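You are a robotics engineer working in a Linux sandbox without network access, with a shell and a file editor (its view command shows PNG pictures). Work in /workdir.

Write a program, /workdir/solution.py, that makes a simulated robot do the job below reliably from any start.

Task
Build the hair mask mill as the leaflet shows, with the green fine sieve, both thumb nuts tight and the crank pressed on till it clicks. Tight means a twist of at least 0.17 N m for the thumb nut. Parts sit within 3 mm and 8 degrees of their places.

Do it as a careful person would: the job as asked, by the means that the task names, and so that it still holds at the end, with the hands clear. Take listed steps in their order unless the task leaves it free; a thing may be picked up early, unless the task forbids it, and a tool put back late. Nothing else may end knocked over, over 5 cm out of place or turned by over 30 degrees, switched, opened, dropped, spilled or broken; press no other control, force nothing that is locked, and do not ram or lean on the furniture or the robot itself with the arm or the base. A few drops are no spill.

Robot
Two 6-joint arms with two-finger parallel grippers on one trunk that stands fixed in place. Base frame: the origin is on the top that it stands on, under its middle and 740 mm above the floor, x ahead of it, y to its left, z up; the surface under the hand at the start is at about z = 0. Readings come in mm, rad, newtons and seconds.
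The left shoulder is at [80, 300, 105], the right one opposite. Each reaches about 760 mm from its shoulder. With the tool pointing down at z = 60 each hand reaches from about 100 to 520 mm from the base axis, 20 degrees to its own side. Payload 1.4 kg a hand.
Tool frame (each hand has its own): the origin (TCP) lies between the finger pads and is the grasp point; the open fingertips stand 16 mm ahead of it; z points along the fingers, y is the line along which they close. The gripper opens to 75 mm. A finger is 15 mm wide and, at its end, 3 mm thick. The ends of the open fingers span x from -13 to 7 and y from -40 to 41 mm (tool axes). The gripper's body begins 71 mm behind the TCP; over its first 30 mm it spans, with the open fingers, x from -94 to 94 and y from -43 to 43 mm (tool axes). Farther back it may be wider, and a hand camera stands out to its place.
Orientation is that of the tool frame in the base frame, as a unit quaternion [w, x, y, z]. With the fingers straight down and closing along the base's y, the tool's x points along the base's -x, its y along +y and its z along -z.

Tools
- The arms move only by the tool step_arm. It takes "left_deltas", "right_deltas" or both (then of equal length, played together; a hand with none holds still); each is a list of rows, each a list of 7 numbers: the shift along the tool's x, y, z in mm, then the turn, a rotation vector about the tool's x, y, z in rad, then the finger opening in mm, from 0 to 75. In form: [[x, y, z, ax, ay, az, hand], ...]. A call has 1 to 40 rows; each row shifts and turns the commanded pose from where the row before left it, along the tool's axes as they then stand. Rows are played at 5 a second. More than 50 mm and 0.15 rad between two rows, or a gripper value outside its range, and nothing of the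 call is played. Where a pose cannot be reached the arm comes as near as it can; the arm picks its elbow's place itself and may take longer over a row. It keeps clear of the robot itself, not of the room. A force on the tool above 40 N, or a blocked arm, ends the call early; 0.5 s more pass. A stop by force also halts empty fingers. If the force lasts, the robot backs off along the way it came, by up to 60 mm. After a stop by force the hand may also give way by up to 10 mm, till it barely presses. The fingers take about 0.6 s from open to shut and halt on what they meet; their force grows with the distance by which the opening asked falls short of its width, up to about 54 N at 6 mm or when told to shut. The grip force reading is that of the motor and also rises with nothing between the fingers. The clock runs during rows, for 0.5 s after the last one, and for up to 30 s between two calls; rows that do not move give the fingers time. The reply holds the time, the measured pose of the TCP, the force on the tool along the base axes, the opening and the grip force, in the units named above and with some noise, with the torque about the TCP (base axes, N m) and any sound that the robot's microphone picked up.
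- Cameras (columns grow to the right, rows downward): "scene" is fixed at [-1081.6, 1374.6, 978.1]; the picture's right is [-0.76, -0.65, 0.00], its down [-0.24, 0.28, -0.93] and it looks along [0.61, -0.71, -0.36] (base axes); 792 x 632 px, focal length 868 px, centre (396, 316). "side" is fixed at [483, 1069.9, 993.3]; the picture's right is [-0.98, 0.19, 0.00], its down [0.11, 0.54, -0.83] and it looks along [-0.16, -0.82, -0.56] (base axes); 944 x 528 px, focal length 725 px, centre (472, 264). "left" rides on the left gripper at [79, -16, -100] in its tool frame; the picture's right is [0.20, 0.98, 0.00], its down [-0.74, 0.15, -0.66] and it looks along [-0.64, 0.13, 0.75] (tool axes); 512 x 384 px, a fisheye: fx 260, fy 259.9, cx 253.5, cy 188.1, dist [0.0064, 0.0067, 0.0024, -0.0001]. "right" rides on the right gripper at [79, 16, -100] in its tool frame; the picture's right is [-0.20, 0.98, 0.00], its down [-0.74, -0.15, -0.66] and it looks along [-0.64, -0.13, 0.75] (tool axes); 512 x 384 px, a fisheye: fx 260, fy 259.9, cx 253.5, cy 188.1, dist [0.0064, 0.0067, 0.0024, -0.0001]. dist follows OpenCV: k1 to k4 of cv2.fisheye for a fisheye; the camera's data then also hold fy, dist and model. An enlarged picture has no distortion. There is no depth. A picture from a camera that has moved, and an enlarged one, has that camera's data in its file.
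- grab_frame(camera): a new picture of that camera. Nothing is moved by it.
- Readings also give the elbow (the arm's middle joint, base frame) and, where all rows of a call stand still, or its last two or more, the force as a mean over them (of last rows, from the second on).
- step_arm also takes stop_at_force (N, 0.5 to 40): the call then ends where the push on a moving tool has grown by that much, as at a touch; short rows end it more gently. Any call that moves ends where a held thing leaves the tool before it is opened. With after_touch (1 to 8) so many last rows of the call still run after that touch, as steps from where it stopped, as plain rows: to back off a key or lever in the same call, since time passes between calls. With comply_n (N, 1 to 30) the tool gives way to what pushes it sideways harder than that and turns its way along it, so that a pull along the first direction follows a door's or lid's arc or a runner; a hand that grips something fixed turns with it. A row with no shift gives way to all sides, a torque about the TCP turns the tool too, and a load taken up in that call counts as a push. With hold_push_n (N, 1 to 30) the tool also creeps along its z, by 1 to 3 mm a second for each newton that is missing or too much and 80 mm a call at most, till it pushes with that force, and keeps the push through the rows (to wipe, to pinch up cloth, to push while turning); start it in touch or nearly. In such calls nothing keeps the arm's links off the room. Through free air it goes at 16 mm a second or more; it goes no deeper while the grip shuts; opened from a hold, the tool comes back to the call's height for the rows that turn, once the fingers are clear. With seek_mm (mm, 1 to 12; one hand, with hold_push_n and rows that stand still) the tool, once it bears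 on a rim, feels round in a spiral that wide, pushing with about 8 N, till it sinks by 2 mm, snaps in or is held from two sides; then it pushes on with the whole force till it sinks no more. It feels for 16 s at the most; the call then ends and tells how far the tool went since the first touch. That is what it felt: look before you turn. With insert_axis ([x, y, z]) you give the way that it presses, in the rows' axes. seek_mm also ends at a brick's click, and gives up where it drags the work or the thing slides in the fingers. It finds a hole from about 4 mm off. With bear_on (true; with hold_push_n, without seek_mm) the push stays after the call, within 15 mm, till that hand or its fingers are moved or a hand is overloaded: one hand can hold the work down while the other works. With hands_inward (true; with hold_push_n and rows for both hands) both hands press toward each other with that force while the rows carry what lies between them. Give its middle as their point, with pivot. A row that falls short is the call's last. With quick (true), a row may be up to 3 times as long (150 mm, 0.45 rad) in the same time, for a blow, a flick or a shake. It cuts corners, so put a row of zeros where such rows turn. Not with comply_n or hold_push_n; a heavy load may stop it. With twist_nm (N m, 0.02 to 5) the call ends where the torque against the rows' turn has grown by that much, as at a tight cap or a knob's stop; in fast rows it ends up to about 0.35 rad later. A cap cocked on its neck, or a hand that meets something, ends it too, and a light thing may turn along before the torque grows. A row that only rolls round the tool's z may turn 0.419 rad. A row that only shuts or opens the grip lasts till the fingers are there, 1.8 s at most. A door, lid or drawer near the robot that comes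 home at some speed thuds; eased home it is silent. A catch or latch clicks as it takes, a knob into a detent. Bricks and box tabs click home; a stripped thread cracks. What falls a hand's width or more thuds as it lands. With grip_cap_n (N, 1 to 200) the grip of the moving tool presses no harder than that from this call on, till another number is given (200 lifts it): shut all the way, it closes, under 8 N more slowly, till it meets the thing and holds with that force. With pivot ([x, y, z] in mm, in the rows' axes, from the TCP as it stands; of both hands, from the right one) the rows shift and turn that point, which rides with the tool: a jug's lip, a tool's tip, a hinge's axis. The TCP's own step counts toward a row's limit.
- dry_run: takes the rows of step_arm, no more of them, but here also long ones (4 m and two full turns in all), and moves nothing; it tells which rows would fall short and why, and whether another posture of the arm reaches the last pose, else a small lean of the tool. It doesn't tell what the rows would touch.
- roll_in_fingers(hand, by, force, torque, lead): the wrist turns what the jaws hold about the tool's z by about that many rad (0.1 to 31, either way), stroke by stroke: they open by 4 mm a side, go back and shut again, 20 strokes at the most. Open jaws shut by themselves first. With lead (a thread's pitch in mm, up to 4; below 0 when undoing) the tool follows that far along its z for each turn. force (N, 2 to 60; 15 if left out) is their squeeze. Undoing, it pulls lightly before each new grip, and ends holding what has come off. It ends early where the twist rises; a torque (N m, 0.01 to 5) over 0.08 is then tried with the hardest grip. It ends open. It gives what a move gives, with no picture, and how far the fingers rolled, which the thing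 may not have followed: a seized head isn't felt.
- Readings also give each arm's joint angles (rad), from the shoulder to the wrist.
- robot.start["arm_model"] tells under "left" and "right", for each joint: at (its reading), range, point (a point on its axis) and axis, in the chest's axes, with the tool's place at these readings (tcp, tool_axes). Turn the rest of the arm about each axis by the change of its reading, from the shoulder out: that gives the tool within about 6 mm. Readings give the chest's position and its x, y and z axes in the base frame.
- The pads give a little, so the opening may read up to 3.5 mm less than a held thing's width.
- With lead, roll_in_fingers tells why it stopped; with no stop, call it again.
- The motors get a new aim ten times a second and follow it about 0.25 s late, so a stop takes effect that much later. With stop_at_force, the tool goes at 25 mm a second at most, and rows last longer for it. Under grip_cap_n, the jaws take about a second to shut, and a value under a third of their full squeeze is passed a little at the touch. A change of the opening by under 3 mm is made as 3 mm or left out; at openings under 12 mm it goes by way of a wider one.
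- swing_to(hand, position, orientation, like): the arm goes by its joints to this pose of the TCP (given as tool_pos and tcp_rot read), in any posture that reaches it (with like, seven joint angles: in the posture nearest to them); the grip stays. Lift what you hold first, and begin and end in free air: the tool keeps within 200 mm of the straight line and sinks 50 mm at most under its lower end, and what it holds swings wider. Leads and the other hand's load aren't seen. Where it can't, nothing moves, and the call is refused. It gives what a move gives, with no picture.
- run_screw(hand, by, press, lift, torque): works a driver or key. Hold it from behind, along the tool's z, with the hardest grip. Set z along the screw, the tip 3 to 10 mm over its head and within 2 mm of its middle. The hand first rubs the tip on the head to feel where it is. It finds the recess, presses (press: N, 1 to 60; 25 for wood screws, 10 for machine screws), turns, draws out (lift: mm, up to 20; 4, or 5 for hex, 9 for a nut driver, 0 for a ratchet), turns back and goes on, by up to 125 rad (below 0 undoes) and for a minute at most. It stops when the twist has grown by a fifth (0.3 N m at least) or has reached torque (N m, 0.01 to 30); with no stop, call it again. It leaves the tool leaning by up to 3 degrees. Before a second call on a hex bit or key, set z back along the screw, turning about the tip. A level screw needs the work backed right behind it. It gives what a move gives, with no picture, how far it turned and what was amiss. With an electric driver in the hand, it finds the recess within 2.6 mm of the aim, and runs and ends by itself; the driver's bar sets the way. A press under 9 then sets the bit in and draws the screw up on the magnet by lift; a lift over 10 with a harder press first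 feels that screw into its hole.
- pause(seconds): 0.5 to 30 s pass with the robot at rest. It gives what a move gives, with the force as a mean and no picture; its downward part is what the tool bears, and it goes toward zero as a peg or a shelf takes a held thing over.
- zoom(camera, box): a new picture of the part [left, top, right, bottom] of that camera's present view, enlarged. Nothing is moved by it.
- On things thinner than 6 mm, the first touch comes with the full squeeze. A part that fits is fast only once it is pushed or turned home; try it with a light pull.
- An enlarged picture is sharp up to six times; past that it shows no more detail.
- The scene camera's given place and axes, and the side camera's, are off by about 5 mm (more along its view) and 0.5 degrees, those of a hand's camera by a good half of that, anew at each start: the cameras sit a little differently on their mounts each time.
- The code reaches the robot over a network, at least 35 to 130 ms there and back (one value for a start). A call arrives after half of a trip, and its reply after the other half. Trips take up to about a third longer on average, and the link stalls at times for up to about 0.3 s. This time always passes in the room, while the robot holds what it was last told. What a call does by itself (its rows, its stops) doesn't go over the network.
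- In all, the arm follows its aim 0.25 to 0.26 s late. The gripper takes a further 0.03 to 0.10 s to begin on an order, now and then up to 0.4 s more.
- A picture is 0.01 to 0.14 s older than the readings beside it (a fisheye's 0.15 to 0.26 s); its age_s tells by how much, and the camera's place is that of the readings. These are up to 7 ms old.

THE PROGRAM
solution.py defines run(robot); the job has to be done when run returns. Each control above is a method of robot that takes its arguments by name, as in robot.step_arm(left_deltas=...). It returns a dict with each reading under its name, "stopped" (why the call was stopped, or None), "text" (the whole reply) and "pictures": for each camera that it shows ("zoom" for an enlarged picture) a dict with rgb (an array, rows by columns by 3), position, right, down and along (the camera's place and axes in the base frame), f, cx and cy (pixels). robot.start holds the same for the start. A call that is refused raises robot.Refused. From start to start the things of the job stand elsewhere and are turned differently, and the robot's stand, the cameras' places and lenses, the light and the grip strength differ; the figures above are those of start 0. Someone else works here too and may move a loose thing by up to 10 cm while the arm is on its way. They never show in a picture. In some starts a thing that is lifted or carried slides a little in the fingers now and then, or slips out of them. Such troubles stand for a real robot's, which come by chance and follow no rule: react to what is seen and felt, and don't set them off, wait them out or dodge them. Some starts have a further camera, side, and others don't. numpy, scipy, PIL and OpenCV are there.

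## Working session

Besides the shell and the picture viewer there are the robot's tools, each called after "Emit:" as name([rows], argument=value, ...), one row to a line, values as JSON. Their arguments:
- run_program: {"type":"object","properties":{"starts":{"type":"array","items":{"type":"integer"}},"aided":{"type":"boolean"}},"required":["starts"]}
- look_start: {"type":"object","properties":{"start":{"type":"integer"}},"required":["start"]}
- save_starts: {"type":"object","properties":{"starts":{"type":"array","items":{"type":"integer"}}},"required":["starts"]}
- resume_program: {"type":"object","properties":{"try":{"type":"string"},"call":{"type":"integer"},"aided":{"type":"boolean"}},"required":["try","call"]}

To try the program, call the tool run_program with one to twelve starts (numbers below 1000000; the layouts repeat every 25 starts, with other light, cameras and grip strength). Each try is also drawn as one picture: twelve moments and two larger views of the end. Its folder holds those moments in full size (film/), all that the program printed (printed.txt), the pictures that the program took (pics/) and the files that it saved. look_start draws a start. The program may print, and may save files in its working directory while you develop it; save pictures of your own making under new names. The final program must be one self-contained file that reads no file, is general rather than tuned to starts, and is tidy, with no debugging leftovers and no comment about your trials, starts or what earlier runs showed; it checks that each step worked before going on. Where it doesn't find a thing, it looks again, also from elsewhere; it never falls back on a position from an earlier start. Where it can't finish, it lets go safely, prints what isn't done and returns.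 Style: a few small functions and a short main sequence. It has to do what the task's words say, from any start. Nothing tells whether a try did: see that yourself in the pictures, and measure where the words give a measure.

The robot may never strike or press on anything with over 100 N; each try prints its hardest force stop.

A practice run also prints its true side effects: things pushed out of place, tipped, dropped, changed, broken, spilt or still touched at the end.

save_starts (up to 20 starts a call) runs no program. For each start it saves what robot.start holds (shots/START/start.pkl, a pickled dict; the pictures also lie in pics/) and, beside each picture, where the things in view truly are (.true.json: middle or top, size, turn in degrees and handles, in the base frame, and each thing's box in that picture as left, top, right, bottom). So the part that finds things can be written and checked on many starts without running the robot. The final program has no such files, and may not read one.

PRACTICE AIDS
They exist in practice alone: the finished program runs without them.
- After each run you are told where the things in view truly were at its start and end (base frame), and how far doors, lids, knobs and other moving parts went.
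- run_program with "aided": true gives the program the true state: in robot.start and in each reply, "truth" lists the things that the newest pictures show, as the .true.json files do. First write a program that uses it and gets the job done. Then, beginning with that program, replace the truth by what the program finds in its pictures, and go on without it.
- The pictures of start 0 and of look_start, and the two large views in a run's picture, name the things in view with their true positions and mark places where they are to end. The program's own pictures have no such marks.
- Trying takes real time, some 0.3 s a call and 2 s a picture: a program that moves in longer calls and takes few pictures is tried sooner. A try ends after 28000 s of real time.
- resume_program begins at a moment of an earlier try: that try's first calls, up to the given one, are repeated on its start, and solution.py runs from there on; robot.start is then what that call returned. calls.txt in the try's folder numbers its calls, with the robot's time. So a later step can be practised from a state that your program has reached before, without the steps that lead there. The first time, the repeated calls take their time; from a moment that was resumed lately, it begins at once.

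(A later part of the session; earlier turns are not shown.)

```bash
cd /workdir && ls && wc -l src/*.py && cat src/1_geometry.py src/2_shapes.py
```

```text
__pycache__
a.txt
an1.py
b.txt
bak
base.py
c2.pkl
c2.py
c3.py
c_finger.py
c_parts.py
cal.py
calib.py
cfg.json
ck.py
col.py
d1.py
d2.py
d3.py
d4.py
d5.py
d6.py
dev.py
e1.py
e2.py
e3.py
ed.py
exp.py
geo.py
harness.py
kin.py
lay.py
mont.py
o1.py
o2.py
o3.py
o4.py
o5.py
o6.py
off.py
ov.py
p1.py
p2.py
p3.py
p4.py
p5.py
pics
r
rig.py
rp.py
runs
sc11.pkl
sc12.pkl
sc14.pkl
sc21.pkl
sc22.pkl
sc3.pkl
sc5.pkl
sc9.pkl
sets.py
shots
solution.py
src
standfits.pkl
start0
sv11.pkl
sv12.pkl
sv14.pkl
sv21.pkl
sv22.pkl
sv3.pkl
sv5.pkl
sv9.pkl
svy.py
svy2.py
t1.py
t2.py
t3.py
t4.py
t5.py
vis.py
  191 src/1_geometry.py
  103 src/2_shapes.py
  132 src/3_camera.py
   47 src/4_filter.py
  241 src/5_arm.py
  224 src/6_scene.py
  205 src/7_planning.py
  295 src/8_skills.py
  103 src/9_main.py
 1541 total
"""Build the hair mask mill with two soft arms, guided by the hand cameras.

Lengths are in mm and angles in rad. A pose is a 4 x 4 matrix.
"""
import contextlib
import functools
import itertools
from dataclasses import dataclass

import cv2
import numpy as np
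from scipy.linalg import block_diag
from scipy.ndimage import binary_erosion
from scipy.spatial import ConvexHull, cKDTree
from scipy.spatial.transform import Rotation

DEG = np.pi / 180
norm = np.linalg.norm


class Trouble(Exception):
    """A step did not work out."""


# ---------------------------------------------------------------- poses

def shift(x=0.0, y=0.0, z=0.0):
    T = np.eye(4)
    T[:3, 3] = x, y, z
    return T


def turn(axis, angle):
    i, j = {"x": (1, 2), "y": (2, 0), "z": (0, 1)}[axis]
    T = np.eye(4)
    T[i, i] = T[j, j] = np.cos(angle)
    T[j, i] = np.sin(angle)
    T[i, j] = -T[j, i]
    return T


def twist(v):
    """The pose of a shift and a rotation vector."""
    T = shift(*v[:3])
    T[:3, :3] = cv2.Rodrigues(np.array(v[3:], float))[0]
    return T


def untwist(T):
    return np.r_[T[:3, 3], Rotation.from_matrix(T[:3, :3]).as_rotvec()]


def about(point, T):
    """A motion T carried out about a point."""
    return shift(*point) @ T @ shift(*-np.array(point))


def inv(T):
    out = np.eye(4)
    out[:3, :3] = T[:3, :3].T
    out[:3, 3] = -T[:3, 3] @ T[:3, :3]
    return out


def apply(T, points):
    return np.asarray(points, float) @ T[:3, :3].T + T[:3, 3]


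def unit(v):
    return v / (norm(v, axis=-1, keepdims=True) + 1e-12)


def slopes(function, x, step=1e-5):
    """The Jacobian of a function at x."""
    y = function(x)
    return np.stack([(function(x + d) - y) / step for d in np.eye(len(x)) * step], -1)


# ---------------------------------------------------------------- shapes
# An edge sample is a row: point, tangent, the normals of its two faces, and whether it is a crease.

class Lathe:
    """A profile of (r, z) corners swept round a point or round a core rectangle."""

    def __init__(self, profile, at=np.eye(4), core=(0, 0), hole=False):
        self.profile, self.core = np.array(profile, float), np.array(core, float)
        self.at, self.hole = at, hole
        self.low = self.profile[:, 1].min()
        cells = np.round((self.profile - [0, self.low]) * 10 + [0, 1]).astype(np.int32)
        self.section = cv2.fillPoly(np.zeros(cells.max(0)[::-1] + 2, np.uint8), [cells], 1)

    def holds(self, points):
        X = apply(inv(self.at), points)
        r = norm(np.maximum(abs(X[:, :2]) - self.core, 0), axis=1)
        rows, columns = self.section.shape
        return self.section[np.clip((X[:, 2] - self.low) * 10 + 1.5, 0, rows - 1).astype(int),
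                            np.minimum(r * 10 + .5, columns - 1).astype(int)] > 0

    def ring(self, angles):
        out = np.c_[np.cos(angles), np.sin(angles), 0 * angles]
        return np.sign(out) * [*self.core, 0], out

    def edges(self):
        up, rows = np.array([0, 0, 1.]), []
        runs = np.roll(self.profile, -1, 0) - self.profile
        faces = unit(runs[:, ::-1] * [1, -1])

        def normal(k, out):
            return out * faces[k, 0] + up * faces[k, 1]

        for k, ((r, z), (dr, dz)) in enumerate(zip(self.profile, runs)):
            if r > 0:
                centre, out = self.ring(midpoints(4 * np.clip(int(r * .8), 1, 16)) * 2 * np.pi)
                for axis, sign in itertools.product((0, 1), (1, -1)):
                    along = np.outer(midpoints(self.core[axis]) * 2 - 1, np.eye(3)[axis] * self.core[axis])
                    side = np.eye(3)[1 - axis] * sign
                    centre = np.r_[centre, along + side * self.core[1 - axis]]
                    out = np.r_[out, along * 0 + side]
                rows.append(np.c_[centre + out * r + up * z, np.cross(up, out), normal(k - 1, out),
                                  normal(k, out), np.full(len(out), faces[k - 1] @ faces[k] < .75)])
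            if abs(faces[k, 0]) > .3 and 2 * r + dr > 0:
                angles = midpoints(48) * 2 * np.pi
                centre, out = self.ring(angles)
                before, after = (normal(k, self.ring(angles + d)[1]) for d in (-np.pi / 48, np.pi / 48))
                for t in midpoints(np.hypot(dr, dz) / 2):
                    rows.append(np.c_[centre + out * (r + t * dr) + up * (z + t * dz),
                                      unit(out * dr + up * dz), before, after, np.zeros(48)])
        E, R = np.concatenate(rows), self.at[:3, :3]
        N = -R if self.hole else R
        return np.c_[apply(self.at, E[:, :3]), E[:, 3:6] @ R.T, E[:, 6:9] @ N.T, E[:, 9:12] @ N.T, E[:, 12]]


class Block:
    """The convex hull of some corners."""
    hole = False

    def __init__(self, corners):
        self.hull = ConvexHull(corners)

    def holds(self, points):
        planes = self.hull.equations
        return (points @ planes[:, :3].T + planes[:, 3] < 0).all(1)

    def edges(self):
        hull, rows = self.hull, []
        for f, g in ((f, g) for f, others in enumerate(hull.neighbors) for g in others if f < g):
            m, n = hull.equations[[f, g], :3]
            if m @ n < .97:
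                a, b = hull.points[np.intersect1d(hull.simplices[f], hull.simplices[g])]
                rows += [np.r_[a + t * (b - a), unit(b - a), m, n, m @ n < .75] for t in midpoints(norm(b - a) / 2)]
        return np.array(rows)


class Shape:
    """Solids and holes, laid over one another in turn."""

    def __init__(self, tinted, *others):
        self.solids = [*tinted, *others]
        self.edges = np.concatenate([solid.edges() for solid in self.solids])
        patch = np.concatenate([solid.edges()[:, :3] for solid in tinted])
        self.patch = patch[ConvexHull(patch).vertices]
        self.points = self.edges[:, :3]
        self.low, self.high = self.points.min(0), self.points.max(0)
        self.middle = self.points.mean(0)
        self.radius = norm(self.points - self.middle, axis=1).max()

    def holds(self, points):
        near = ((points > self.low - .5) & (points < self.high + .5)).all(-1)
        X = points[near]
        inside = np.zeros(len(X), bool)
        for solid in self.solids:
            inside = inside & ~solid.holds(X) if solid.hole else inside | solid.holds(X)
        near[near] = inside
        return near


def midpoints(count):
    count = int(np.ceil(count))
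    return (np.arange(count) + .5) / max(count, 1)


def tube(outer, z0, z1, inner=0):
    return [(inner, z0), (outer, z0), (outer, z1), (inner, z1)]


def pin(r, z0, z1, chamfer):
    return [(0, z0), (r, z0), (r, z1 - chamfer), (r - chamfer, z1), (0, z1)]


def box(xs, ys, zs):
    return list(itertools.product(xs, ys, zs))
# ---------------------------------------------------------------- the kit and the gripper
# A part's origin is the middle of its underside. The first solids of a shape have the part's own colour.

POST_X, STUD_TOP, FINGERTIP = 60, 140, 15
POST = [(0, 14.5), (6.95, 14.5), (6.95, 112.2), *pin(2.93, 112.2, STUD_TOP, 1)[1:]]
STAND = Shape([Lathe([(0, 3.5), (18.2, 3.5), (18.2, 13.3), (17, 14.5), (0, 14.5)], core=(61.5, 27.4))],
              Lathe(tube(29.9, 14.5, 19.3, 27.4)), Lathe(POST, shift(-POST_X)), Lathe(POST, shift(POST_X)))
CUP = Shape([Lathe([(0, 0), (25, 0), (29, 58), (26.85, 58), (23, 3), (0, 3)])])
HOPPER = Shape([Lathe([(21.9, 0), (30, 0), (30, 16), (45, 46), (41.8, 46), (26.9, 16), (26.9, 3), (21.9, 3)]),
                *(Block(box((43 * s, 72 * s), (-11, 11), (38, 46))) for s in (1, -1))],
               *(Lathe(tube(3.63, 38, 46), shift(x), hole=True) for x in (-POST_X, POST_X)))
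SIEVE = Shape([Lathe(tube(26, 0, 3, 23.5)), Lathe(pin(3.8, 3, 26, 1.35))], Lathe(tube(23.5, 0, 2.7)))
PADDLE = Shape([Lathe(tube(8, 0, 35)), Lathe(pin(4.6, 35, 72, 1.3)),
                *(Block(apply(turn("z", a * DEG) @ shift(z=5.8) @ turn("x", 53 * DEG),
                              box((6, 23.4), (-6.2, 6.2), (-1.3, 1.3)))) for a in (0, 120, 240))])
BAR = Shape([Block(box((-73, 73), (-12, 12), (0, 10)))],
            *(Lathe(tube(r, 0, 10), shift(x), hole=True) for x, r in ((-POST_X, 3.6), (0, 5.5), (POST_X, 3.6))))
NUT = Shape([Lathe([(3.5, 0), (7, 0), (7, 3), (11.2, 3), (11.2, 13), (10.7, 14), (3.5, 14)])])
RING = Shape([Lathe([(5.5, 0), (10.25, 0), (10.25, 8.4), (9.65, 9), (6.3, 9), (5.5, 8.2)])])
CRANK = Shape([Block([(x + r * np.cos(a), s * (9.4 - r + r * np.sin(a)), z) for s in (1, -1) for z in (0, 13.8)
                      for x, r, first in ((37, 9, 0), (-6.8, 3.2, 90))
                      for a in np.linspace(first, first + 90, 5) * DEG])],
              Lathe([(0, 14.8), (7.55, 14.8), (10.1, 19.8), (10.1, 33), (7.55, 38), (0, 38)], shift(36.2)))
BODY = Shape([Block(box((-92, 10), (-50, 50), (-95, -58)))])


def finger_blocks(side, opening):
    tip, knee, root = (box((back, 7), side * (opening / 2 + np.array(thickness)), [z]) for back, thickness, z in
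                       ((-5.7, (.25, 2.9), FINGERTIP), (-25.8, (.25, 7.5), -11.6), (-71, (4.7, 25), -54.1)))
    return [Block(tip + knee), Block(knee + root)]


@functools.cache
def fingers(opening):
    return Shape(finger_blocks(1, opening) + finger_blocks(-1, opening))


@dataclass(eq=False)
class Grip:
    """The tool's pose in a part's frame, the width it holds, the width it opens to and how awkward it is."""
    tool: np.ndarray
    width: float
    opening: float
    cost: float
    tilt: np.ndarray = None  # for a grip that only turns a part up: how far short of upright it sets it down


def grips(x, low, width, headings, cost=0., leans=(0, 10, 20, 30, 40, -15, -27)):
    """Grips from above with the fingertips down to a height; the tool leans about the line it closes along."""
    return [Grip(shift(x, 0, low + 4 * np.cos(lean) + 6 * abs(np.sin(lean))) @ turn("z", heading * DEG)
                 @ turn("y", np.pi - lean) @ shift(z=4 - FINGERTIP), width, min(width + 18, 75), cost + 2 * lean ** 2)
            for heading in headings for lean in np.array(leans) * DEG]


def knob_grips():
    """Grips on the crank as it lies on its side. They can turn it nearly upright, from where it drops onto its underside."""
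    return [Grip(shift(36.2, 0, 27) @ turn("x", side * slant * DEG) @ turn("z", heading * DEG) @ turn("y", np.pi)
                 @ shift(z=5 - FINGERTIP), 20.2, 38, 0., about((0, 9.4 * side, 0), turn("x", -side * 18 * DEG)))
            for side in (1, -1) for heading in (90, -90) for slant in (48, 56, 64, 78, 90, 105)]


UPRIGHT = (np.eye(4),)


@dataclass(eq=False)
class Kind:
    """A sort of part: how it looks, how it is held and where it goes on the stand."""
    name: str
    shape: Shape
    tint: callable          # about 1 for its colour, from a pixel's warmth, rosiness and lightness
    folds: int              # how many turns about its z look the same; 0 if all do
    grips: list = ()
    seats: list = ()        # its places in the stand's frame
    mouths: tuple = ()      # at what heights above its seat it has to be lined up, with which part and how closely
    rests: tuple = UPRIGHT  # the ways it may lie on the table
    tumbles: list = ()      # the grips for when it does not stand upright
    squeeze: float = 35
    proud: float = 0        # how far above its seat it stays until it is screwed home
    snaps: bool = False


THUMB_NUT = Kind("thumb nut", NUT, lambda warm, rosy, light: warm / .8, 0, grips(0, 3, 22.4, [0]),
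                 [shift(-POST_X, 0, 130), shift(POST_X, 0, 130)], [(10, "stand", .5)], proud=6.2)
KIT = [
    Kind("stand", STAND, lambda warm, rosy, light: -warm / 1.25, 2),
    Kind("cup", CUP, lambda warm, rosy, light: rosy / .9, 0, grips(0, 45, 57.5, [0]),
         [shift(z=14.5)], [(4.8, "stand", 1)], squeeze=20),
    Kind("hopper", HOPPER, lambda warm, rosy, light: (.3 - warm) / .42 * (light > -.9) * (warm > -.9), 2,
         grips(-62, 36, 22, [0]) + grips(-62, 36, 22, [180], 3), [shift(z=74)], [(28, "stand", .6)]),
    Kind("fine sieve", SIEVE, lambda warm, rosy, light: -rosy / .4, 0, grips(0, 12, 7.6, [0]),
         [shift(z=77)], [(13, "hopper", 1.2)]),
    Kind("paddle", PADDLE, lambda warm, rosy, light: -light / .9, 3, grips(0, 21, 16, range(0, 120, 15)),
         [shift(z=80) @ turn("z", -90 * DEG)], [(23, "fine sieve", .6)]),
    Kind("bridge bar", BAR, lambda warm, rosy, light: warm / .9, 2, grips(0, 1.8, 24, [0]) + grips(30, 1.8, 24, [0, 180], 2),
         [shift(z=120)], [(32, "paddle", .8), (20, "stand", .8)]),
    THUMB_NUT,
    THUMB_NUT,
    Kind("spacer ring", RING, lambda warm, rosy, light: -warm / 1.1 * (rosy < .4), 0, grips(0, 1.8, 20.5, [0]),
         [shift(z=130)], [(22, "paddle", .7)]),
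    Kind("crank", CRANK, lambda warm, rosy, light: -rosy / .9, 1, grips(2, 2.5, 18.8, [0, 180]),
         [shift(z=139)], [(13, "paddle", .8)], (*UPRIGHT, *(shift(z=9.7) @ turn("x", s * 90 * DEG) for s in (1, -1))),
         knob_grips(), snaps=True),
]
```

```bash
cd /workdir && cat src/3_camera.py src/4_filter.py
```

```text
# ---------------------------------------------------------------- pictures

COMPASS = np.c_[np.cos(midpoints(16) * 2 * np.pi), np.sin(midpoints(16) * 2 * np.pi)]


class Picture:
    """A plain (fisheye) or enlarged (pinhole) picture of a hand camera."""

    def __init__(self, data, arm):
        self.rgb, self.arm, self.q, self.width = data["rgb"], arm, arm.q, arm.width
        self.size = np.array(self.rgb.shape[1::-1])
        self.focal = np.array([data["f"], data.get("fy", data["f"])])
        self.centre = np.array([data["cx"], data["cy"]]) - .5
        self.lens = np.r_[data["dist"][::-1], 1] if "dist" in data else None

    def project(self, X):
        if self.lens is None:
            scale = 1 / np.maximum(X[..., 2], 1e-3)
        else:
            r = np.hypot(X[..., 0], X[..., 1]) + 1e-9
            angle = np.arctan2(r, X[..., 2])
            scale = angle * np.polyval(self.lens, angle ** 2) / r
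        return X[..., :2] * scale[..., None] * self.focal + self.centre

    def ray(self, pixel):
        x = (pixel - self.centre) / self.focal
        if self.lens is None:
            return unit(np.r_[x, 1])
        angle = norm(x)
        for _ in range(6):
            angle = norm(x) / np.polyval(self.lens, angle ** 2)
        return np.r_[unit(x) * np.sin(angle), np.cos(angle)]

    def shows(self, X, border=4):
        u = self.project(X)
        return (u > border).all(-1) & (u < self.size - border).all(-1) & (X[..., 2] > .5 * norm(X, axis=-1))

    def smooth(self):
        """The picture with less grain and stronger colours."""
        image = cv2.GaussianBlur(self.rgb.astype(np.float32), (0, 0), 1.0)
        return 2 * image - image.mean(2, keepdims=True)

    def colours(self):
        """How warm, how rosy and how light each pixel is; all are 0 for the table's wood."""
        red, green, blue = np.log(cv2.GaussianBlur(self.rgb / self.arm.wood, (0, 0), .7) + .04).transpose(2, 0, 1)
        return 1.3 * red + green - 2.3 * blue, 2.3 * red - 3.6 * green + 1.3 * blue, (red + green + blue) / 3

    def wood(self, least):
        """Where the table shows. Glare makes it look less warm, nearly like the walls."""
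        warm, rosy, light = self.colours
        return (cv2.GaussianBlur(warm, (0, 0), 1.5) > least) & (warm < .65) & (abs(rosy) < .3) & (light > -.8)

    def edge_peaks(self, pixels, normals, reach):
        """Strength (0 to 1) and place of the edges that cross each normal."""
        steps, image = np.arange(-reach - 2, reach + 3.), self.smooth
        line = pixels[:, None] + normals[:, None] * steps[:, None]
        beside = (normals[:, ::-1] * [1, -1])[:, None]
        a, b, c = (cv2.remap(image, (line + k * beside).astype(np.float32), None, cv2.INTER_LINEAR,
                             borderMode=cv2.BORDER_REPLICATE) for k in (-1.5, 0, 1.5))
        colour, askew = (a + b + c) / 3, norm(c - a, axis=2)[:, 2:-2] / 3
        slope = norm(colour[:, 2:] - colour[:, :-2], axis=2) / 2
        a, b, c = slope[:, :-2], slope[:, 1:-1], slope[:, 2:]
        peak = (b > a) & (b >= c) & (askew < .6 * b)
        faint = .05 * (colour[:, 2:-2].mean(2) + 25)
        return peak * b ** 2 / (b ** 2 + faint ** 2), steps[2:-2] + peak * .5 * (a - c) / np.minimum(a - 2 * b + c, -1e-9)


def visible_edges(shape, T, screens):
    """The edge samples that a camera at the origin sees of a shape at T, past the (shape, pose) screens."""
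    E = shape.edges
    sight = unit(inv(T)[:3, 3] - E[:, :3])
    a, b = (sight * E[:, 6:9]).sum(1), (sight * E[:, 9:12]).sum(1)
    facing = (a * b <= 0) | ((E[:, 12] > 0) & (a > 0) & (b > 0))
    E, sight = E[facing], sight[facing]
    steps = np.r_[.7, 1.3, np.arange(2, 20.), np.arange(20, 80, 1.7), np.linspace(80, norm(apply(T, shape.middle)), 40)]
    rays = (E[:, :3] + .3 * unit(E[:, 6:9] + E[:, 9:12]))[:, None] + sight[:, None] * steps[:, None]
    hidden = shape.holds(rays).any(1)
    for screen, pose in screens:
        hidden[~hidden] = screen.holds(apply(inv(pose) @ T, rays[~hidden])).any(1)
    return E[~hidden]


class Outline:
    """The edges found in one picture near those of a shape."""

    def __init__(self, picture, edges, T, reach):
        self.picture, self.points = picture, edges[:, :3]
        X = apply(T, self.points)
        self.pixels = picture.project(X)
        along = picture.project(X + edges[:, 3:6] @ T[:3, :3].T * .1) - self.pixels
        self.normals = unit(along[:, ::-1] * [1, -1])
        self.scale = picture.focal[0] / norm(X, axis=1)
        self.strength, self.place = picture.edge_peaks(self.pixels, self.normals, int(2 * reach * self.scale.max()) + 3)

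    def offsets(self, T):
        return ((self.picture.project(apply(T, self.points)) - self.pixels) * self.normals).sum(1)

    def match(self, T, reach):
        """For each sample: how well it lies on an edge, the miss in pixels, and the miss's weight."""
        spread = np.maximum(.6 * reach * self.scale, .9)
        miss = self.place - self.offsets(T)[:, None]
        merit = self.strength * np.exp(-.5 * (miss / spread[:, None]) ** 2)
        best = np.arange(len(miss)), merit.argmax(1)
        return merit[best], miss[best], merit[best] / np.maximum(spread, .25 * self.scale) ** 2 / max(4, len(miss) / 30)


@dataclass
class Fit:
    """A pose, how well it lies on the edges (0 to 1), and their hold on it and their pull."""
    pose: np.ndarray
    score: float = 0.
    information: np.ndarray = None
    pull: np.ndarray = None


def fit_edges(pictures, shape, T, prior, stiffness, screens, reach):
    """Refine a shape's pose T in the camera's frame; a spring ties it to the prior pose."""
    for span in (reach, reach / 2, min(reach / 3, .8), .5):
        edges = visible_edges(shape, T, screens)
        shown = [(picture, edges[picture.shows(apply(T, edges[:, :3]))]) for picture in pictures]
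        outlines = [Outline(picture, part, T, span) for picture, part in shown if len(part) > 5]
        if not outlines:
            return Fit(T)
        J = np.concatenate([slopes(lambda v: o.offsets(T @ twist(v)), np.zeros(6)) for o in outlines])
        for k in range(5):
            merit, miss, weight = np.concatenate([o.match(T, span * .85 ** k) for o in outlines], axis=1)
            information = J.T @ (J * weight[:, None])
            pull = J.T @ (weight * miss) - stiffness @ untwist(inv(prior) @ T)
            T = T @ twist(np.linalg.solve(stiffness + information, pull))
    return Fit(T, merit.sum() / (len(merit) + 5), information, stiffness @ untwist(inv(prior) @ T))
# ---------------------------------------------------------------- estimation

def spread(*sigmas):
    """Standard deviations of a pose, given in mm and degrees."""
    return np.array(sigmas) * [1, 1, 1, DEG, DEG, DEG]


class Filter:
    """A Kalman filter over corrections x to the arms' readings and to the poses of the parts."""

    def __init__(self):
        self.x, self.P = np.zeros(0), np.zeros((0, 0))

    def add(self, sigmas):
        self.x, self.P = np.r_[self.x, 0 * sigmas], block_diag(self.P, np.diag(sigmas ** 2))
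        return np.arange(len(self.x))[-len(sigmas):]

    def loosen(self, slots, sigmas):
        self.P[slots, slots] += sigmas ** 2

    def fade(self, slots, keep, sigmas):
        """Keep a share of what is known and draw the rest anew."""
        self.x[slots] *= keep
        self.P[slots] *= keep
        self.P[:, slots] *= keep
        self.loosen(slots, sigmas * np.sqrt(1 - keep ** 2))

    def predict(self, model, slots, x):
        """A pose that depends on some slots of x, and its Jacobian."""
        T, pick = model(x), np.eye(len(x))[slots]
        return T, slopes(lambda v: untwist(inv(T) @ model(x + v @ pick)), np.zeros(len(slots))) @ pick

    def update(self, model, slots, fit, noise):
        """Take in what the edges in a picture say about a pose."""
        x = self.x
        for _ in range(3):
            T, J = self.predict(model, slots, x)
            gain = self.P @ J.T @ np.linalg.inv(np.eye(6) + fit.information @ (J @ self.P @ J.T + noise))
            x, last = self.x + gain @ (fit.pull - fit.information @ (untwist(inv(fit.pose) @ T) + J @ (self.x - x))), x
            if norm((J @ (x - last))[3:]) < .5 * DEG:
                break
        P = self.P - gain @ fit.information @ J @ self.P
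        self.x, self.P = x, (P + P.T) / 2

    def insist(self, model, slots, sigmas):
        """Take in that a pose is about the identity."""
        self.update(model, slots, Fit(np.eye(4), 1., np.diag(sigmas ** -2), np.zeros(6)), np.zeros((6, 6)))
```

```bash
cd /workdir && cat src/5_arm.py
```

```text
# ---------------------------------------------------------------- arms
# Joints: azimuth, shoulder, elbow, wrist pitch, wrist side and roll.

LIMITS = np.array([[-2.58, -1.536, .035, -1.536, -1.535, -2.059], [2.58, 2.059, 3.054, 1.536, 1.535, 2.059]])
FLANGE = turn("y", np.pi / 2) @ shift(44, 0, 166.3)
STIFFNESS = np.array([80, 80, 80, 40, 10, 10]) * 1e3
FRICTION = np.array([.42, 1.1, 1.05, .87, .8, .75]) * DEG
JOINT_ERROR = np.array([1, 1, 1, 3, 2, 2.5]) * DEG
JOINT_PLAY = np.array([.15, .2, .2, .2, .15, .15]) * DEG
BASE_ERROR = spread(8, 4, 4, .4, .6, .5)
MOUNT_ERROR = spread(1.8, 1.8, 4, .25, .25, .25)
SUBSETS = np.array(list(itertools.product((0, 1), repeat=6))[1:])


def links(side, q):
    """The frames of the upper arm, the forearm, the wrist and the tool."""
    upper = shift(60, 300 * side, 105) @ turn("z", q[0]) @ shift(20) @ turn("y", q[1])
    fore = upper @ shift(z=264) @ turn("y", q[2] - np.pi / 2)
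    wrist = fore @ shift(245, 0, 60) @ turn("y", q[3])
    return upper, fore, wrist, wrist @ shift(74) @ turn("z", q[4]) @ turn("x", q[5]) @ FLANGE


def joints(side, tool):
    """The joint angles that put the tool at a pose, or None."""
    flange = tool @ inv(FLANGE)
    x, y, z = flange[:3, 3] - [60, 300 * side, 105]
    azimuth = np.arctan2(y, x)
    M = turn("z", -azimuth) @ flange
    pitch = np.arctan2(-M[2, 0], M[0, 0])
    r, z = np.hypot(x, y) - 20 - 74 * np.cos(pitch), z + 74 * np.sin(pitch)
    forearm = np.hypot(245, 60)
    cosine = (r * r + z * z - 264 ** 2 - forearm ** 2) / (2 * 264 * forearm)
    if abs(cosine) > 1:
        return None
    bend = np.arccos(cosine)
    shoulder = np.arctan2(r, z) - np.arctan2(forearm * np.sin(bend), 264 + forearm * cosine)
    elbow = bend + np.arctan2(60, 245)
    return np.array([azimuth, shoulder, elbow, pitch - shoulder - elbow + np.pi / 2,
                     np.arcsin(np.clip(M[1, 0], -1, 1)), np.arctan2(-M[1, 2], M[1, 1])])


def leeway(q):
    """How far the joints are from their nearest limit."""
    return -1. if q is None else min((q - LIMITS[0]).min(), (LIMITS[1] - q).min())


def between(a, b, step):
    """Evenly spaced joint angles after a, up to b."""
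    count = max(1, int(np.ceil(norm(b - a) / step)))
    return [a + (b - a) * k / count for k in range(1, count + 1)]


class Arm:
    """One arm as its motors see it, with a joint servo that works against the friction."""

    def __init__(self, robot, name, side, belief):
        self.robot, self.name, self.side, self.belief = robot, name, side, belief
        self.errors = np.array([belief.add(e) for e in (JOINT_ERROR, JOINT_PLAY, BASE_ERROR, MOUNT_ERROR)])
        self.slots, self.seen_at = self.errors.ravel(), np.zeros(6)
        self.lag, self.kick = np.array([-FRICTION, FRICTION]), np.full((2, 6), .15 * DEG)
        self.sounds = []
        self.read(robot.start)
        self.opening = min(self.width, 75.)
        start = robot.start["pictures"][name]
        camera = shift(*start["position"])
        camera[:3, :3] = Rotation.from_matrix(np.c_[start["right"], start["down"], start["along"]]).as_matrix()
        self.mount, self.lens = inv(self.tool(self.q)) @ camera, Picture(start, self)
        self.reset_aim()

    def tool(self, q):
        """Where the motors believe the tool to be."""
        return links(self.side, q)[3]

    def base(self, x):
        return about((60, 300 * self.side, 0), twist(x[self.errors[2]]))

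    def frames(self, x, q):
        """Where the links truly are at these readings."""
        return self.base(x) @ links(self.side, q + x[self.errors[0]] + x[self.errors[1]])

    def pose(self, x=None, q=None):
        return self.frames(self.belief.x if x is None else x, self.q if q is None else q)[3]

    def camera(self, x, q=None):
        return self.pose(x, q) @ self.mount @ twist(x[self.errors[3]])

    def reading(self, tool):
        """The readings at which the tool truly has a pose, or None."""
        x = self.belief.x
        q = joints(self.side, inv(self.base(x)) @ tool)
        return None if q is None else q - x[self.errors[0]] - x[self.errors[1]]

    def reach(self, tool):
        """Like reading, but the tool leans outward where the wrist cannot bend enough."""
        for _ in range(8):
            q = self.reading(tool)
            if q is None or q[3] < LIMITS[1, 3] - 1.5 * DEG:
                break
            lean = turn("z", q[0])[:3, 1] * (LIMITS[1, 3] - 2 * DEG - q[3]) * .6
            tool = about(tool[:3, 3], twist([0, 0, 0, *lean])) @ tool
        return q if leeway(q) > 0 else None

    def drift(self, q):
        """What is known of the joints' play fades as they move."""
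        self.belief.fade(self.errors[1], np.exp(-np.sqrt(norm(q - self.seen_at)) * 1.5), JOINT_PLAY)
        self.seen_at = q

    def read(self, reply):
        """Take the joint angles from the readings; the tool's position is the finest of them."""
        T = shift(*reply[self.name + "_tool_pos"])
        T[:3, :3] = Rotation.from_quat(np.roll(reply[self.name + "_tcp_rot"], -1)).as_matrix()
        self.angles = list(reply[self.name + "_joint angles"])
        q = (np.delete(self.angles, 2) - [0, 0, 0, 0, np.pi / 2, 0]) * [-self.side, 1, 1, 1, self.side, -self.side]
        weight = np.array([1, 1, 1, .01, .01, .01]) ** -1. * 10
        J = slopes(lambda v: untwist(inv(T) @ self.tool(v)) * weight, q)
        self.q = q - np.linalg.solve(J.T @ J + 1e6 * np.eye(6), J.T @ (untwist(inv(T) @ self.tool(q)) * weight))
        self.width = reply[self.name + "_gripper_width"]
        self.sounds += [str(reply["heard"])] if "heard" in reply else []
        self.drift(self.q)

    def reset_aim(self):
        """Tell the motors in absolute terms to stay where they are; rows only count from the last aim."""
        self.aim = np.clip(self.q, LIMITS[0] + DEG, LIMITS[1] - DEG)
        T = self.tool(self.aim)
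        with contextlib.suppress(self.robot.Refused):
            self.read(self.robot.swing_to(hand=self.name, position=T[:3, 3].tolist(), like=self.angles,
                                          orientation=np.roll(Rotation.from_matrix(T[:3, :3]).as_quat(), 1).tolist()))

    def send(self, aims, opening=None, **options):
        """Play joint aims, one to a row. Tells whether a twist that was asked for ended them."""
        self.opening = self.opening if opening is None else float(np.clip(opening, 0, 75))
        rows = []
        for aim in np.clip(aims, LIMITS[0] + .2 * DEG, LIMITS[1] - .2 * DEG):
            row = untwist(inv(self.tool(self.aim)) @ self.tool(aim))
            for q in between(self.aim, aim, norm(aim - self.aim) / max(norm(row[:3]) / 45, norm(row[3:]) / .14, .5) + 1e-9):
                rows.append([*untwist(inv(self.tool(self.aim)) @ self.tool(q)).tolist(), self.opening])
                self.aim = q
        for k in range(0, len(rows), 40):
            reply = self.robot.step_arm(**{self.name + "_deltas": rows[k:k + 40]}, **options)
            self.read(reply)
            stopped = reply["stopped"] or "out of reach" in reply["text"] and "out of reach"
            if stopped or "twist_nm" in options:
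                self.reset_aim()
            if stopped and "torque grew" not in stopped:
                raise Trouble(f"the {self.name} arm was stopped: {stopped}")
            if stopped:
                return True
        return False

    def lead(self, motion, least=.1 * DEG):
        """How far the aim has to be ahead of each joint for a motion; the middle of its play for none."""
        return np.where(motion > least, self.lag[1], np.where(motion < -least, self.lag[0], self.lag.mean(0)))

    def follow(self, corners, opening=None, speed=.13, ease=.012, learn=True, **options):
        """Move through a list of joint angles, ease off at the end, and learn how far each joint trails."""
        if any(q is None for q in corners):
            raise Trouble(f"the {self.name} arm cannot reach that far")
        corners = np.array([self.q, *corners])
        marks = np.r_[0, np.cumsum(norm(np.diff(corners, axis=0), axis=1))]
        left = [0., ease]
        while left[-1] < marks[-1]:
            left.append(left[-1] + min(speed, ease + .6 * left[-1]))
        path = np.array([np.interp(marks[-1] - np.array(left[::-1]), marks, column) for column in corners.T]).T
        heading, aims = np.zeros(6), []
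        for k in range(1, len(path)):
            ahead = path[min(k + 2, len(path) - 1)] - path[k - 1]
            heading = np.where(abs(ahead) > .1 * DEG, ahead, heading)
            aims.append(path[k] + self.lead(heading))
        resisted = self.send(aims + aims[-1:], opening, **options)
        if learn:
            short = np.clip(path[-1] - self.q, -.5 * DEG, .5 * DEG) * (heading != 0)
            self.lag += np.where([heading < 0, heading > 0], .5, .2) * short
        return resisted

    def glide(self, *tools, **options):
        """Move the tool slowly along straight lines."""
        path = []
        for a, b in zip((self.pose(), *tools), tools):
            step = untwist(inv(a) @ b)
            count = int(max(norm(step[:3]) / 12, norm(step[3:]) / .1)) + 1
            path += [self.reach(a @ twist(step * k / count)) for k in range(1, count + 1)]
        self.follow(path, **{"speed": .05, **options})

    def rise(self, height):
        """Lift the tool straight up by a height, or as far as it goes."""
        tops = [shift(z=z) @ self.pose() for z in np.arange(height, 0, -5)]
        self.glide(*[top for top in tops if self.reach(top) is not None][:1])

    def nudge(self, step):
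        """Move some joints a little with a short pulse; the friction then holds them."""
        goal, ways = self.q + step, np.array([step < 0, step > 0])
        pulse = goal + self.lead(step, 0) + np.sign(step) * (self.kick * ways).sum(0)
        self.send([pulse, pulse, goal + self.lag.mean(0)])
        self.kick += ways * .6 * np.clip(np.sign(step) * (goal - self.q), -.4 * DEG, .4 * DEG)

    def error(self, q, goal, nose, weights):
        """How far a point that rides with the tool, and the tool's turn, are from where a goal pose has them."""
        T = self.pose(None, q)
        return np.r_[apply(T - goal, nose), untwist(T @ inv(goal))[3:]] * weights

    def miss(self, *target):
        return norm(self.error(self.q, *target))

    def settle(self, goal, nose, weights, tolerance):
        """Nudge the joints towards a goal pose, as few at a time as will do, since each one scatters."""
        for _ in range(16):
            miss = self.error(self.q, goal, nose, weights)
            if norm(miss) < tolerance:
                break
            J = slopes(lambda q: self.error(q, goal, nose, weights), self.q)
            steps = [-np.linalg.solve(M.T @ M + 400 * np.eye(6), M.T @ miss) for M in J * SUBSETS[:, None]]
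            self.nudge(min(steps, key=lambda step: norm(miss + J @ step) ** 2 + norm(J * (step != 0) * .12 * DEG) ** 2
                           + 1e3 * (leeway(self.q + step) < min(DEG, leeway(self.q)))))

    def press(self, force):
        """Push straight down through the give of the joints."""
        J = slopes(lambda q: untwist(self.pose(None, q) @ inv(self.pose())), self.q)
        J[:3] = slopes(lambda q: self.pose(None, q)[:3, 3], self.q)
        aim = self.q - J[2] * force / STIFFNESS + self.lead(np.linalg.solve(J, -np.eye(6)[2] * 2))
        self.send(between(self.aim, aim, .015) + [aim] * 2)

    def relax(self):
        """Aim at where the joints are."""
        self.send(between(self.aim, self.q + self.lag.mean(0), .04))

    def grip(self, opening, **options):
        """Move the fingers while the joints stay where they are."""
        self.relax()
        self.send([self.aim] * 2, opening, **options)

    def picture(self, points=None):
        """A plain picture, or an enlarged one round some points."""
        if points is None:
            return Picture(self.robot.grab_frame(camera=self.name)["pictures"][self.name], self)
        pixels = self.lens.project(apply(inv(self.camera(self.belief.x)), points))
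        half = np.clip(np.ptp(pixels, axis=0).max() / 2 + 14, 44, 150)
        centre = np.clip((pixels.min(0) + pixels.max(0)) / 2, half, self.lens.size - half)
        return self.zoom(np.r_[centre - half, centre + half])

    def zoom(self, frame):
        return Picture(self.robot.zoom(camera=self.name, box=[int(v) for v in frame])["pictures"]["zoom"], self)
```

```bash
cd /workdir && cat src/6_scene.py
```

```text
# ---------------------------------------------------------------- the scene

MODEL_ERROR = np.diag(spread(.1, .1, .1, .1, .1, .1) ** 2)
FAIR_FIT, GOOD_FIT = .33, .42
CELLS = np.moveaxis(np.mgrid[-20:760:10, -880:760:10, 4:480:10], 0, -1).astype(float)
ON_TABLE = spread(100, 100, .2, .15, .15, 20)


class Part:
    """A part of the mill. It lies on the table, or its parent is the stand or the arm that holds it."""

    def __init__(self, kind, belief):
        self.kind, self.shape, self.belief = kind, kind.shape, belief
        self.own, self.parent, self.place, self.score = belief.add(ON_TABLE), None, None, 1.
        self.size = belief.add(np.array([.15 / min(self.shape.radius, 50)]))

    @property
    def slots(self):
        return np.r_[self.own, self.parent.slots] if self.parent else self.own

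    def pose(self, x=None):
        x = self.belief.x if x is None else x
        T = about(apply(self.place, self.shape.middle), twist(x[self.own])) @ self.place
        return self.parent.pose(x) @ T if self.parent else T

    def put(self, parent, place, sigmas):
        self.parent, self.place = parent, place
        self.belief.fade(self.own, 0, sigmas)

    def hand_over(self, parent, sigmas):
        """Tie the part to another parent where it is, and allow for a little movement."""
        belief = self.belief
        T, before = belief.predict(self.pose, self.slots, belief.x)
        self.parent, self.place, belief.x[self.own] = parent, inv(parent.pose()) @ T if parent else T, 0
        after, F = belief.predict(self.pose, self.slots, belief.x)[1], np.eye(len(belief.x))
        F[self.own] += np.linalg.solve(after[:, self.own], before - after)
        belief.P = F @ belief.P @ F.T
        belief.loosen(self.own, sigmas)

    def seen_in(self, picture):
        """The part's pose in a camera's frame as a function of the corrections, and the slots that matter."""
        def model(x):
            T = inv(picture.arm.camera(x, picture.q)) @ self.pose(x)
            return shift(*apply(T, self.shape.middle) * -x[self.size]) @ T

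        return model, np.union1d(picture.arm.slots, np.r_[self.slots, self.size])

    def gap(self, T, U):
        return norm(apply(T - U, [[0, 0, 0], self.shape.middle]), axis=1).max()

    def twin(self, T, reference):
        """Of the poses that look the same as T, the one nearest to the reference."""
        R = inv(T) @ reference
        angle = np.arctan2(R[1, 0] - R[0, 1], R[0, 0] + R[1, 1])
        step = 2 * np.pi / self.kind.folds if self.kind.folds else 1e-6
        return T @ turn("z", np.round(angle / step) * step)


def patches(tint):
    """The outline of each tinted patch, and how far it reaches in the directions of the compass."""
    for level in (.5, .75, 1, 1.25, 1.5):
        mask = cv2.morphologyEx((tint > level).astype(np.uint8), cv2.MORPH_CLOSE, np.ones((3, 3)))
        outlines, nesting = cv2.findContours(mask, cv2.RETR_CCOMP, cv2.CHAIN_APPROX_NONE)
        for k, outline in enumerate(outlines):
            if len(outline) > 14 and nesting[0, k, 3] < 0:
                yield (outline[:, 0] @ COMPASS.T).max(0) + .5, outline


def share_around(mask, outline):
    """How much of a band round an outline lies in a mask."""
    inside = cv2.fillConvexPoly(np.zeros(mask.shape, np.uint8), cv2.convexHull(outline), 1)
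    return mask[cv2.dilate(inside, np.ones((17, 17))) > cv2.dilate(inside, np.ones((7, 7)))].mean()


def guesses(part, picture):
    """(Quality, pose) for each way that the part on the table would explain a patch of its colour."""
    camera, wood = picture.arm.camera(part.belief.x, picture.q), picture.wood(-.25)
    for reach, outline in patches(part.kind.tint(*picture.colours)):
        pixel = reach @ COMPASS * 2 / len(COMPASS)
        ray, reach = camera[:3, :3] @ picture.ray(pixel), reach - COMPASS @ pixel
        for rest in part.kind.rests:
            middle = apply(rest, part.shape.patch).mean(0)
            distance = (middle[2] - camera[2, 3]) / min(ray[2], -.01)
            if distance > 700 or not .3 < reach.mean() * distance / picture.focal[0] / part.shape.radius < 1.5:
                continue
            spot = camera[:3, 3] + distance * ray - [0, 0, middle[2]]
            poses = np.array([shift(*spot) @ turn("z", a) @ shift(-middle[0], -middle[1]) @ rest
                              for a in np.arange(0, 360, 6) * DEG])
            seen = inv(camera) @ poses
            points = part.shape.patch @ seen[:, :3, :3].transpose(0, 2, 1) + seen[:, None, :3, 3]
            miss = (picture.project(points) @ COMPASS.T).max(1) - COMPASS @ pixel - reach
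            off = miss @ COMPASS * 2 / len(COMPASS)
            miss -= off @ COMPASS.T
            error = np.hypot(miss.std(1), .4 * miss.mean(1)) / (.6 + .04 * reach.mean())
            for k in {error[:30].argmin(), 30 + error[30:].argmin()} if part.kind.folds == 1 else [error.argmin()]:
                back = camera[:3, :3] @ picture.ray(pixel - off[k])
                move = back * distance * ray[2] / back[2] - distance * ray
                if error[k] < 2:
                    yield share_around(wood, outline) * np.exp(-.5 * error[k] ** 2), shift(*move) @ poses[k]


class Scene:
    """The arms and the parts, and what the cameras tell about them."""

    def __init__(self, robot):
        self.belief = Filter()
        self.arms = [Arm(robot, "right", -1, self.belief), Arm(robot, "left", 1, self.belief)]
        self.parts = [Part(kind, self.belief) for kind in KIT]
        self.stand, self.shunned = self.parts[0], []
        self.room, self.free = cKDTree([[0, 0, -99]]), np.zeros(CELLS.shape[:3], bool)

    def known(self):
        lost = [part for part in self.parts if part.place is None]
        return [part for part in self.parts if part not in lost and part.parent not in lost]

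    def mounted(self):
        return [part for part in self.parts if part is self.stand or part.parent is self.stand]

    def screens(self, picture, part):
        """What may hide a part in a picture, with its pose in the camera's frame."""
        x = self.belief.x
        eye, tool = inv(picture.arm.camera(x, picture.q)), picture.arm.pose(x, picture.q)
        sight = unit(apply(eye @ part.pose(), part.shape.middle))
        things = [(fingers(round(picture.width)), eye @ tool), (BODY, eye @ tool)]
        things += [(other.shape, eye @ other.pose()) for other in self.known() if other is not part]
        return [(shape, T) for shape, T in things
                if norm(np.cross(apply(T, shape.middle), sight)) < shape.radius + part.shape.radius]

    def fit(self, part, pictures, starts=()):
        """The best plausible fit of a part to pictures from one place, begun where it is expected and at starts."""
        pictures[0].arm.drift(pictures[0].q)
        expected, J = self.belief.predict(*part.seen_in(pictures[0]), self.belief.x)
        S = J @ self.belief.P @ J.T + MODEL_ERROR
        stiffness, screens = np.linalg.inv(S), self.screens(pictures[0], part)

        def surprise(T, slack):
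            v = untwist(inv(expected) @ T)
            return v @ np.linalg.solve(S + np.diag(slack ** 2), v)

        reach = np.clip(2 * np.sqrt(np.trace(S[:3, :3]) / 2), 1.5, min(6, part.shape.radius / 4))
        starts = [expected] + [part.twin(expected @ inv(part.pose()) @ T, expected) for T in starts]
        fits = [fit_edges(pictures, part.shape, T, expected, stiffness, screens, reach)
                for T in starts if surprise(T, spread(3, 3, 3, 3, 3, 6)) < 30]
        return max((fit for fit in fits if surprise(fit.pose, np.zeros(6)) < 40),
                   key=lambda fit: fit.score, default=Fit(expected))

    def observe(self, part, pictures, starts=(), jump=None):
        """Correct the belief by a part's edges, allowing that it made a jump. Tells whether they were seen."""
        fit = self.fit(part, pictures, starts)
        if jump is not None and fit.score < max(part.score - .05, GOOD_FIT + .03):
            before = self.belief.P.copy()
            self.belief.loosen(part.own, jump)
            others = [shift(*step) @ part.pose() for step in np.r_[np.eye(3), -np.eye(3)] * jump[:3]]
            moved = self.fit(part, pictures, [*starts, *others])
            fit, self.belief.P = (moved, self.belief.P) if moved.score > max(fit.score + .06, GOOD_FIT) else (fit, before)
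        if fit.score > FAIR_FIT:
            part.score = fit.score
            self.belief.update(*part.seen_in(pictures[0]), fit, MODEL_ERROR)
        return fit.score > FAIR_FIT

    def sightings(self, part, picture):
        """(Weight, pose) for each free place on the table where a picture seems to show a part."""
        taken, found = [other.pose() for other in self.known() if other is not part and not other.parent], []
        for quality, T in sorted(guesses(part, picture), key=lambda guess: -guess[0]):
            if quality > .1 and all(part.gap(T, U) > 8 for U in taken):
                taken.append(T)
                part.put(None, T, ON_TABLE)
                found.append((np.sqrt(quality) * (self.fit(part, [picture]).score - GOOD_FIT), T))
        return [(weight, T) for weight, T in found if weight > 0]

    def find(self, part, pictures):
        """Search pictures for a part on the table and take the place that they agree on most."""
        found, near = [self.sightings(part, picture) for picture in pictures], max(12, .4 * part.shape.radius)
        ranked = [(weight + sum(max((w for w, U in some if part.gap(T, U) < near), default=0) for some in found), k, T)
                  for k, some in enumerate(found) for weight, T in some]
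        part.place = None
        if ranked:
            _, first, T = max(ranked, key=lambda entry: entry[0])
            part.put(None, part.twin(T, turn("z", -90 * DEG)) if part is self.stand else T, ON_TABLE)
            for k in sorted(range(len(pictures)), key=lambda k: (k != first, not found[k])):
                self.observe(part, [pictures[k]], [U for _, U in found[k]])
        return bool(ranked)

    def balance(self, pictures):
        """Learn the colour that each camera sees the wood in."""
        spots = box(np.arange(100, 450, 10), np.arange(-300, 300, 10), [0])
        for arm in self.arms:
            colours = []
            for picture in (picture for picture in pictures if picture.arm is arm):
                X = apply(inv(arm.camera(self.belief.x, picture.q)), spots)
                colours += list(picture.rgb[tuple(picture.project(X[picture.shows(X)]).astype(int).T[::-1])])
            colours = np.array(colours, float)
            arm.wood = np.median(colours[colours[:, 1] > .7 * np.percentile(colours[:, 1], 75)], 0)

    def meet_fingers(self, picture):
        """Learn how a camera sits on its hand from a picture of the open fingers."""
        arm = picture.arm

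        def model(x):
            return inv(arm.mount @ twist(x[arm.errors[3]]))

        expected, J = self.belief.predict(model, arm.errors[3], self.belief.x)
        stiffness = np.linalg.inv(J @ self.belief.P @ J.T + MODEL_ERROR)
        fit = max((fit_edges([picture], fingers(round(picture.width, 1)), shift(*off) @ expected, expected, stiffness, (), 2.5)
                   for off in box((-3, 0, 3), (-3, 0, 3), (-5, 0, 5))), key=lambda fit: fit.score)
        if fit.score > .36:
            self.belief.update(model, arm.errors[3], fit, 9 * MODEL_ERROR)
        return fit.score > .36

    def carve(self, pictures):
        """Map the other things in the room: they may be wherever no camera saw past to the bare table."""
        cells, free = CELLS, self.free
        for picture in pictures:
            grain = cv2.morphologyEx(picture.wood(.03).astype(np.uint8), cv2.MORPH_CLOSE, np.ones((35, 35)))
            bare = binary_erosion(picture.wood(-.3) & (grain > 0), iterations=2)
            X = apply(inv(picture.arm.camera(self.belief.x, picture.q)), cells[:, :, :30])
            shown = picture.shows(X)
            free[:, :, :30][shown] |= bare[tuple(picture.project(X[shown]).astype(int).T[::-1])]
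        footprints = np.concatenate([apply(part.pose(), part.shape.points)[:, :2] for part in self.known()])
        free[cKDTree(footprints).query(cells[:, :, 0, :2])[0] < 28] = True
        x, y, z = np.moveaxis(cells, -1, 0)
        free |= (x < 140) & (abs(y) < 400) & (z > 110) & ((abs(y) > 25) | (x > 45 - .3 * z))  # over the robot's own feet
        solid = ~np.logical_or.accumulate(free, axis=2)
        self.room = cKDTree(cells[solid & ~binary_erosion(solid, border_value=1)])
```

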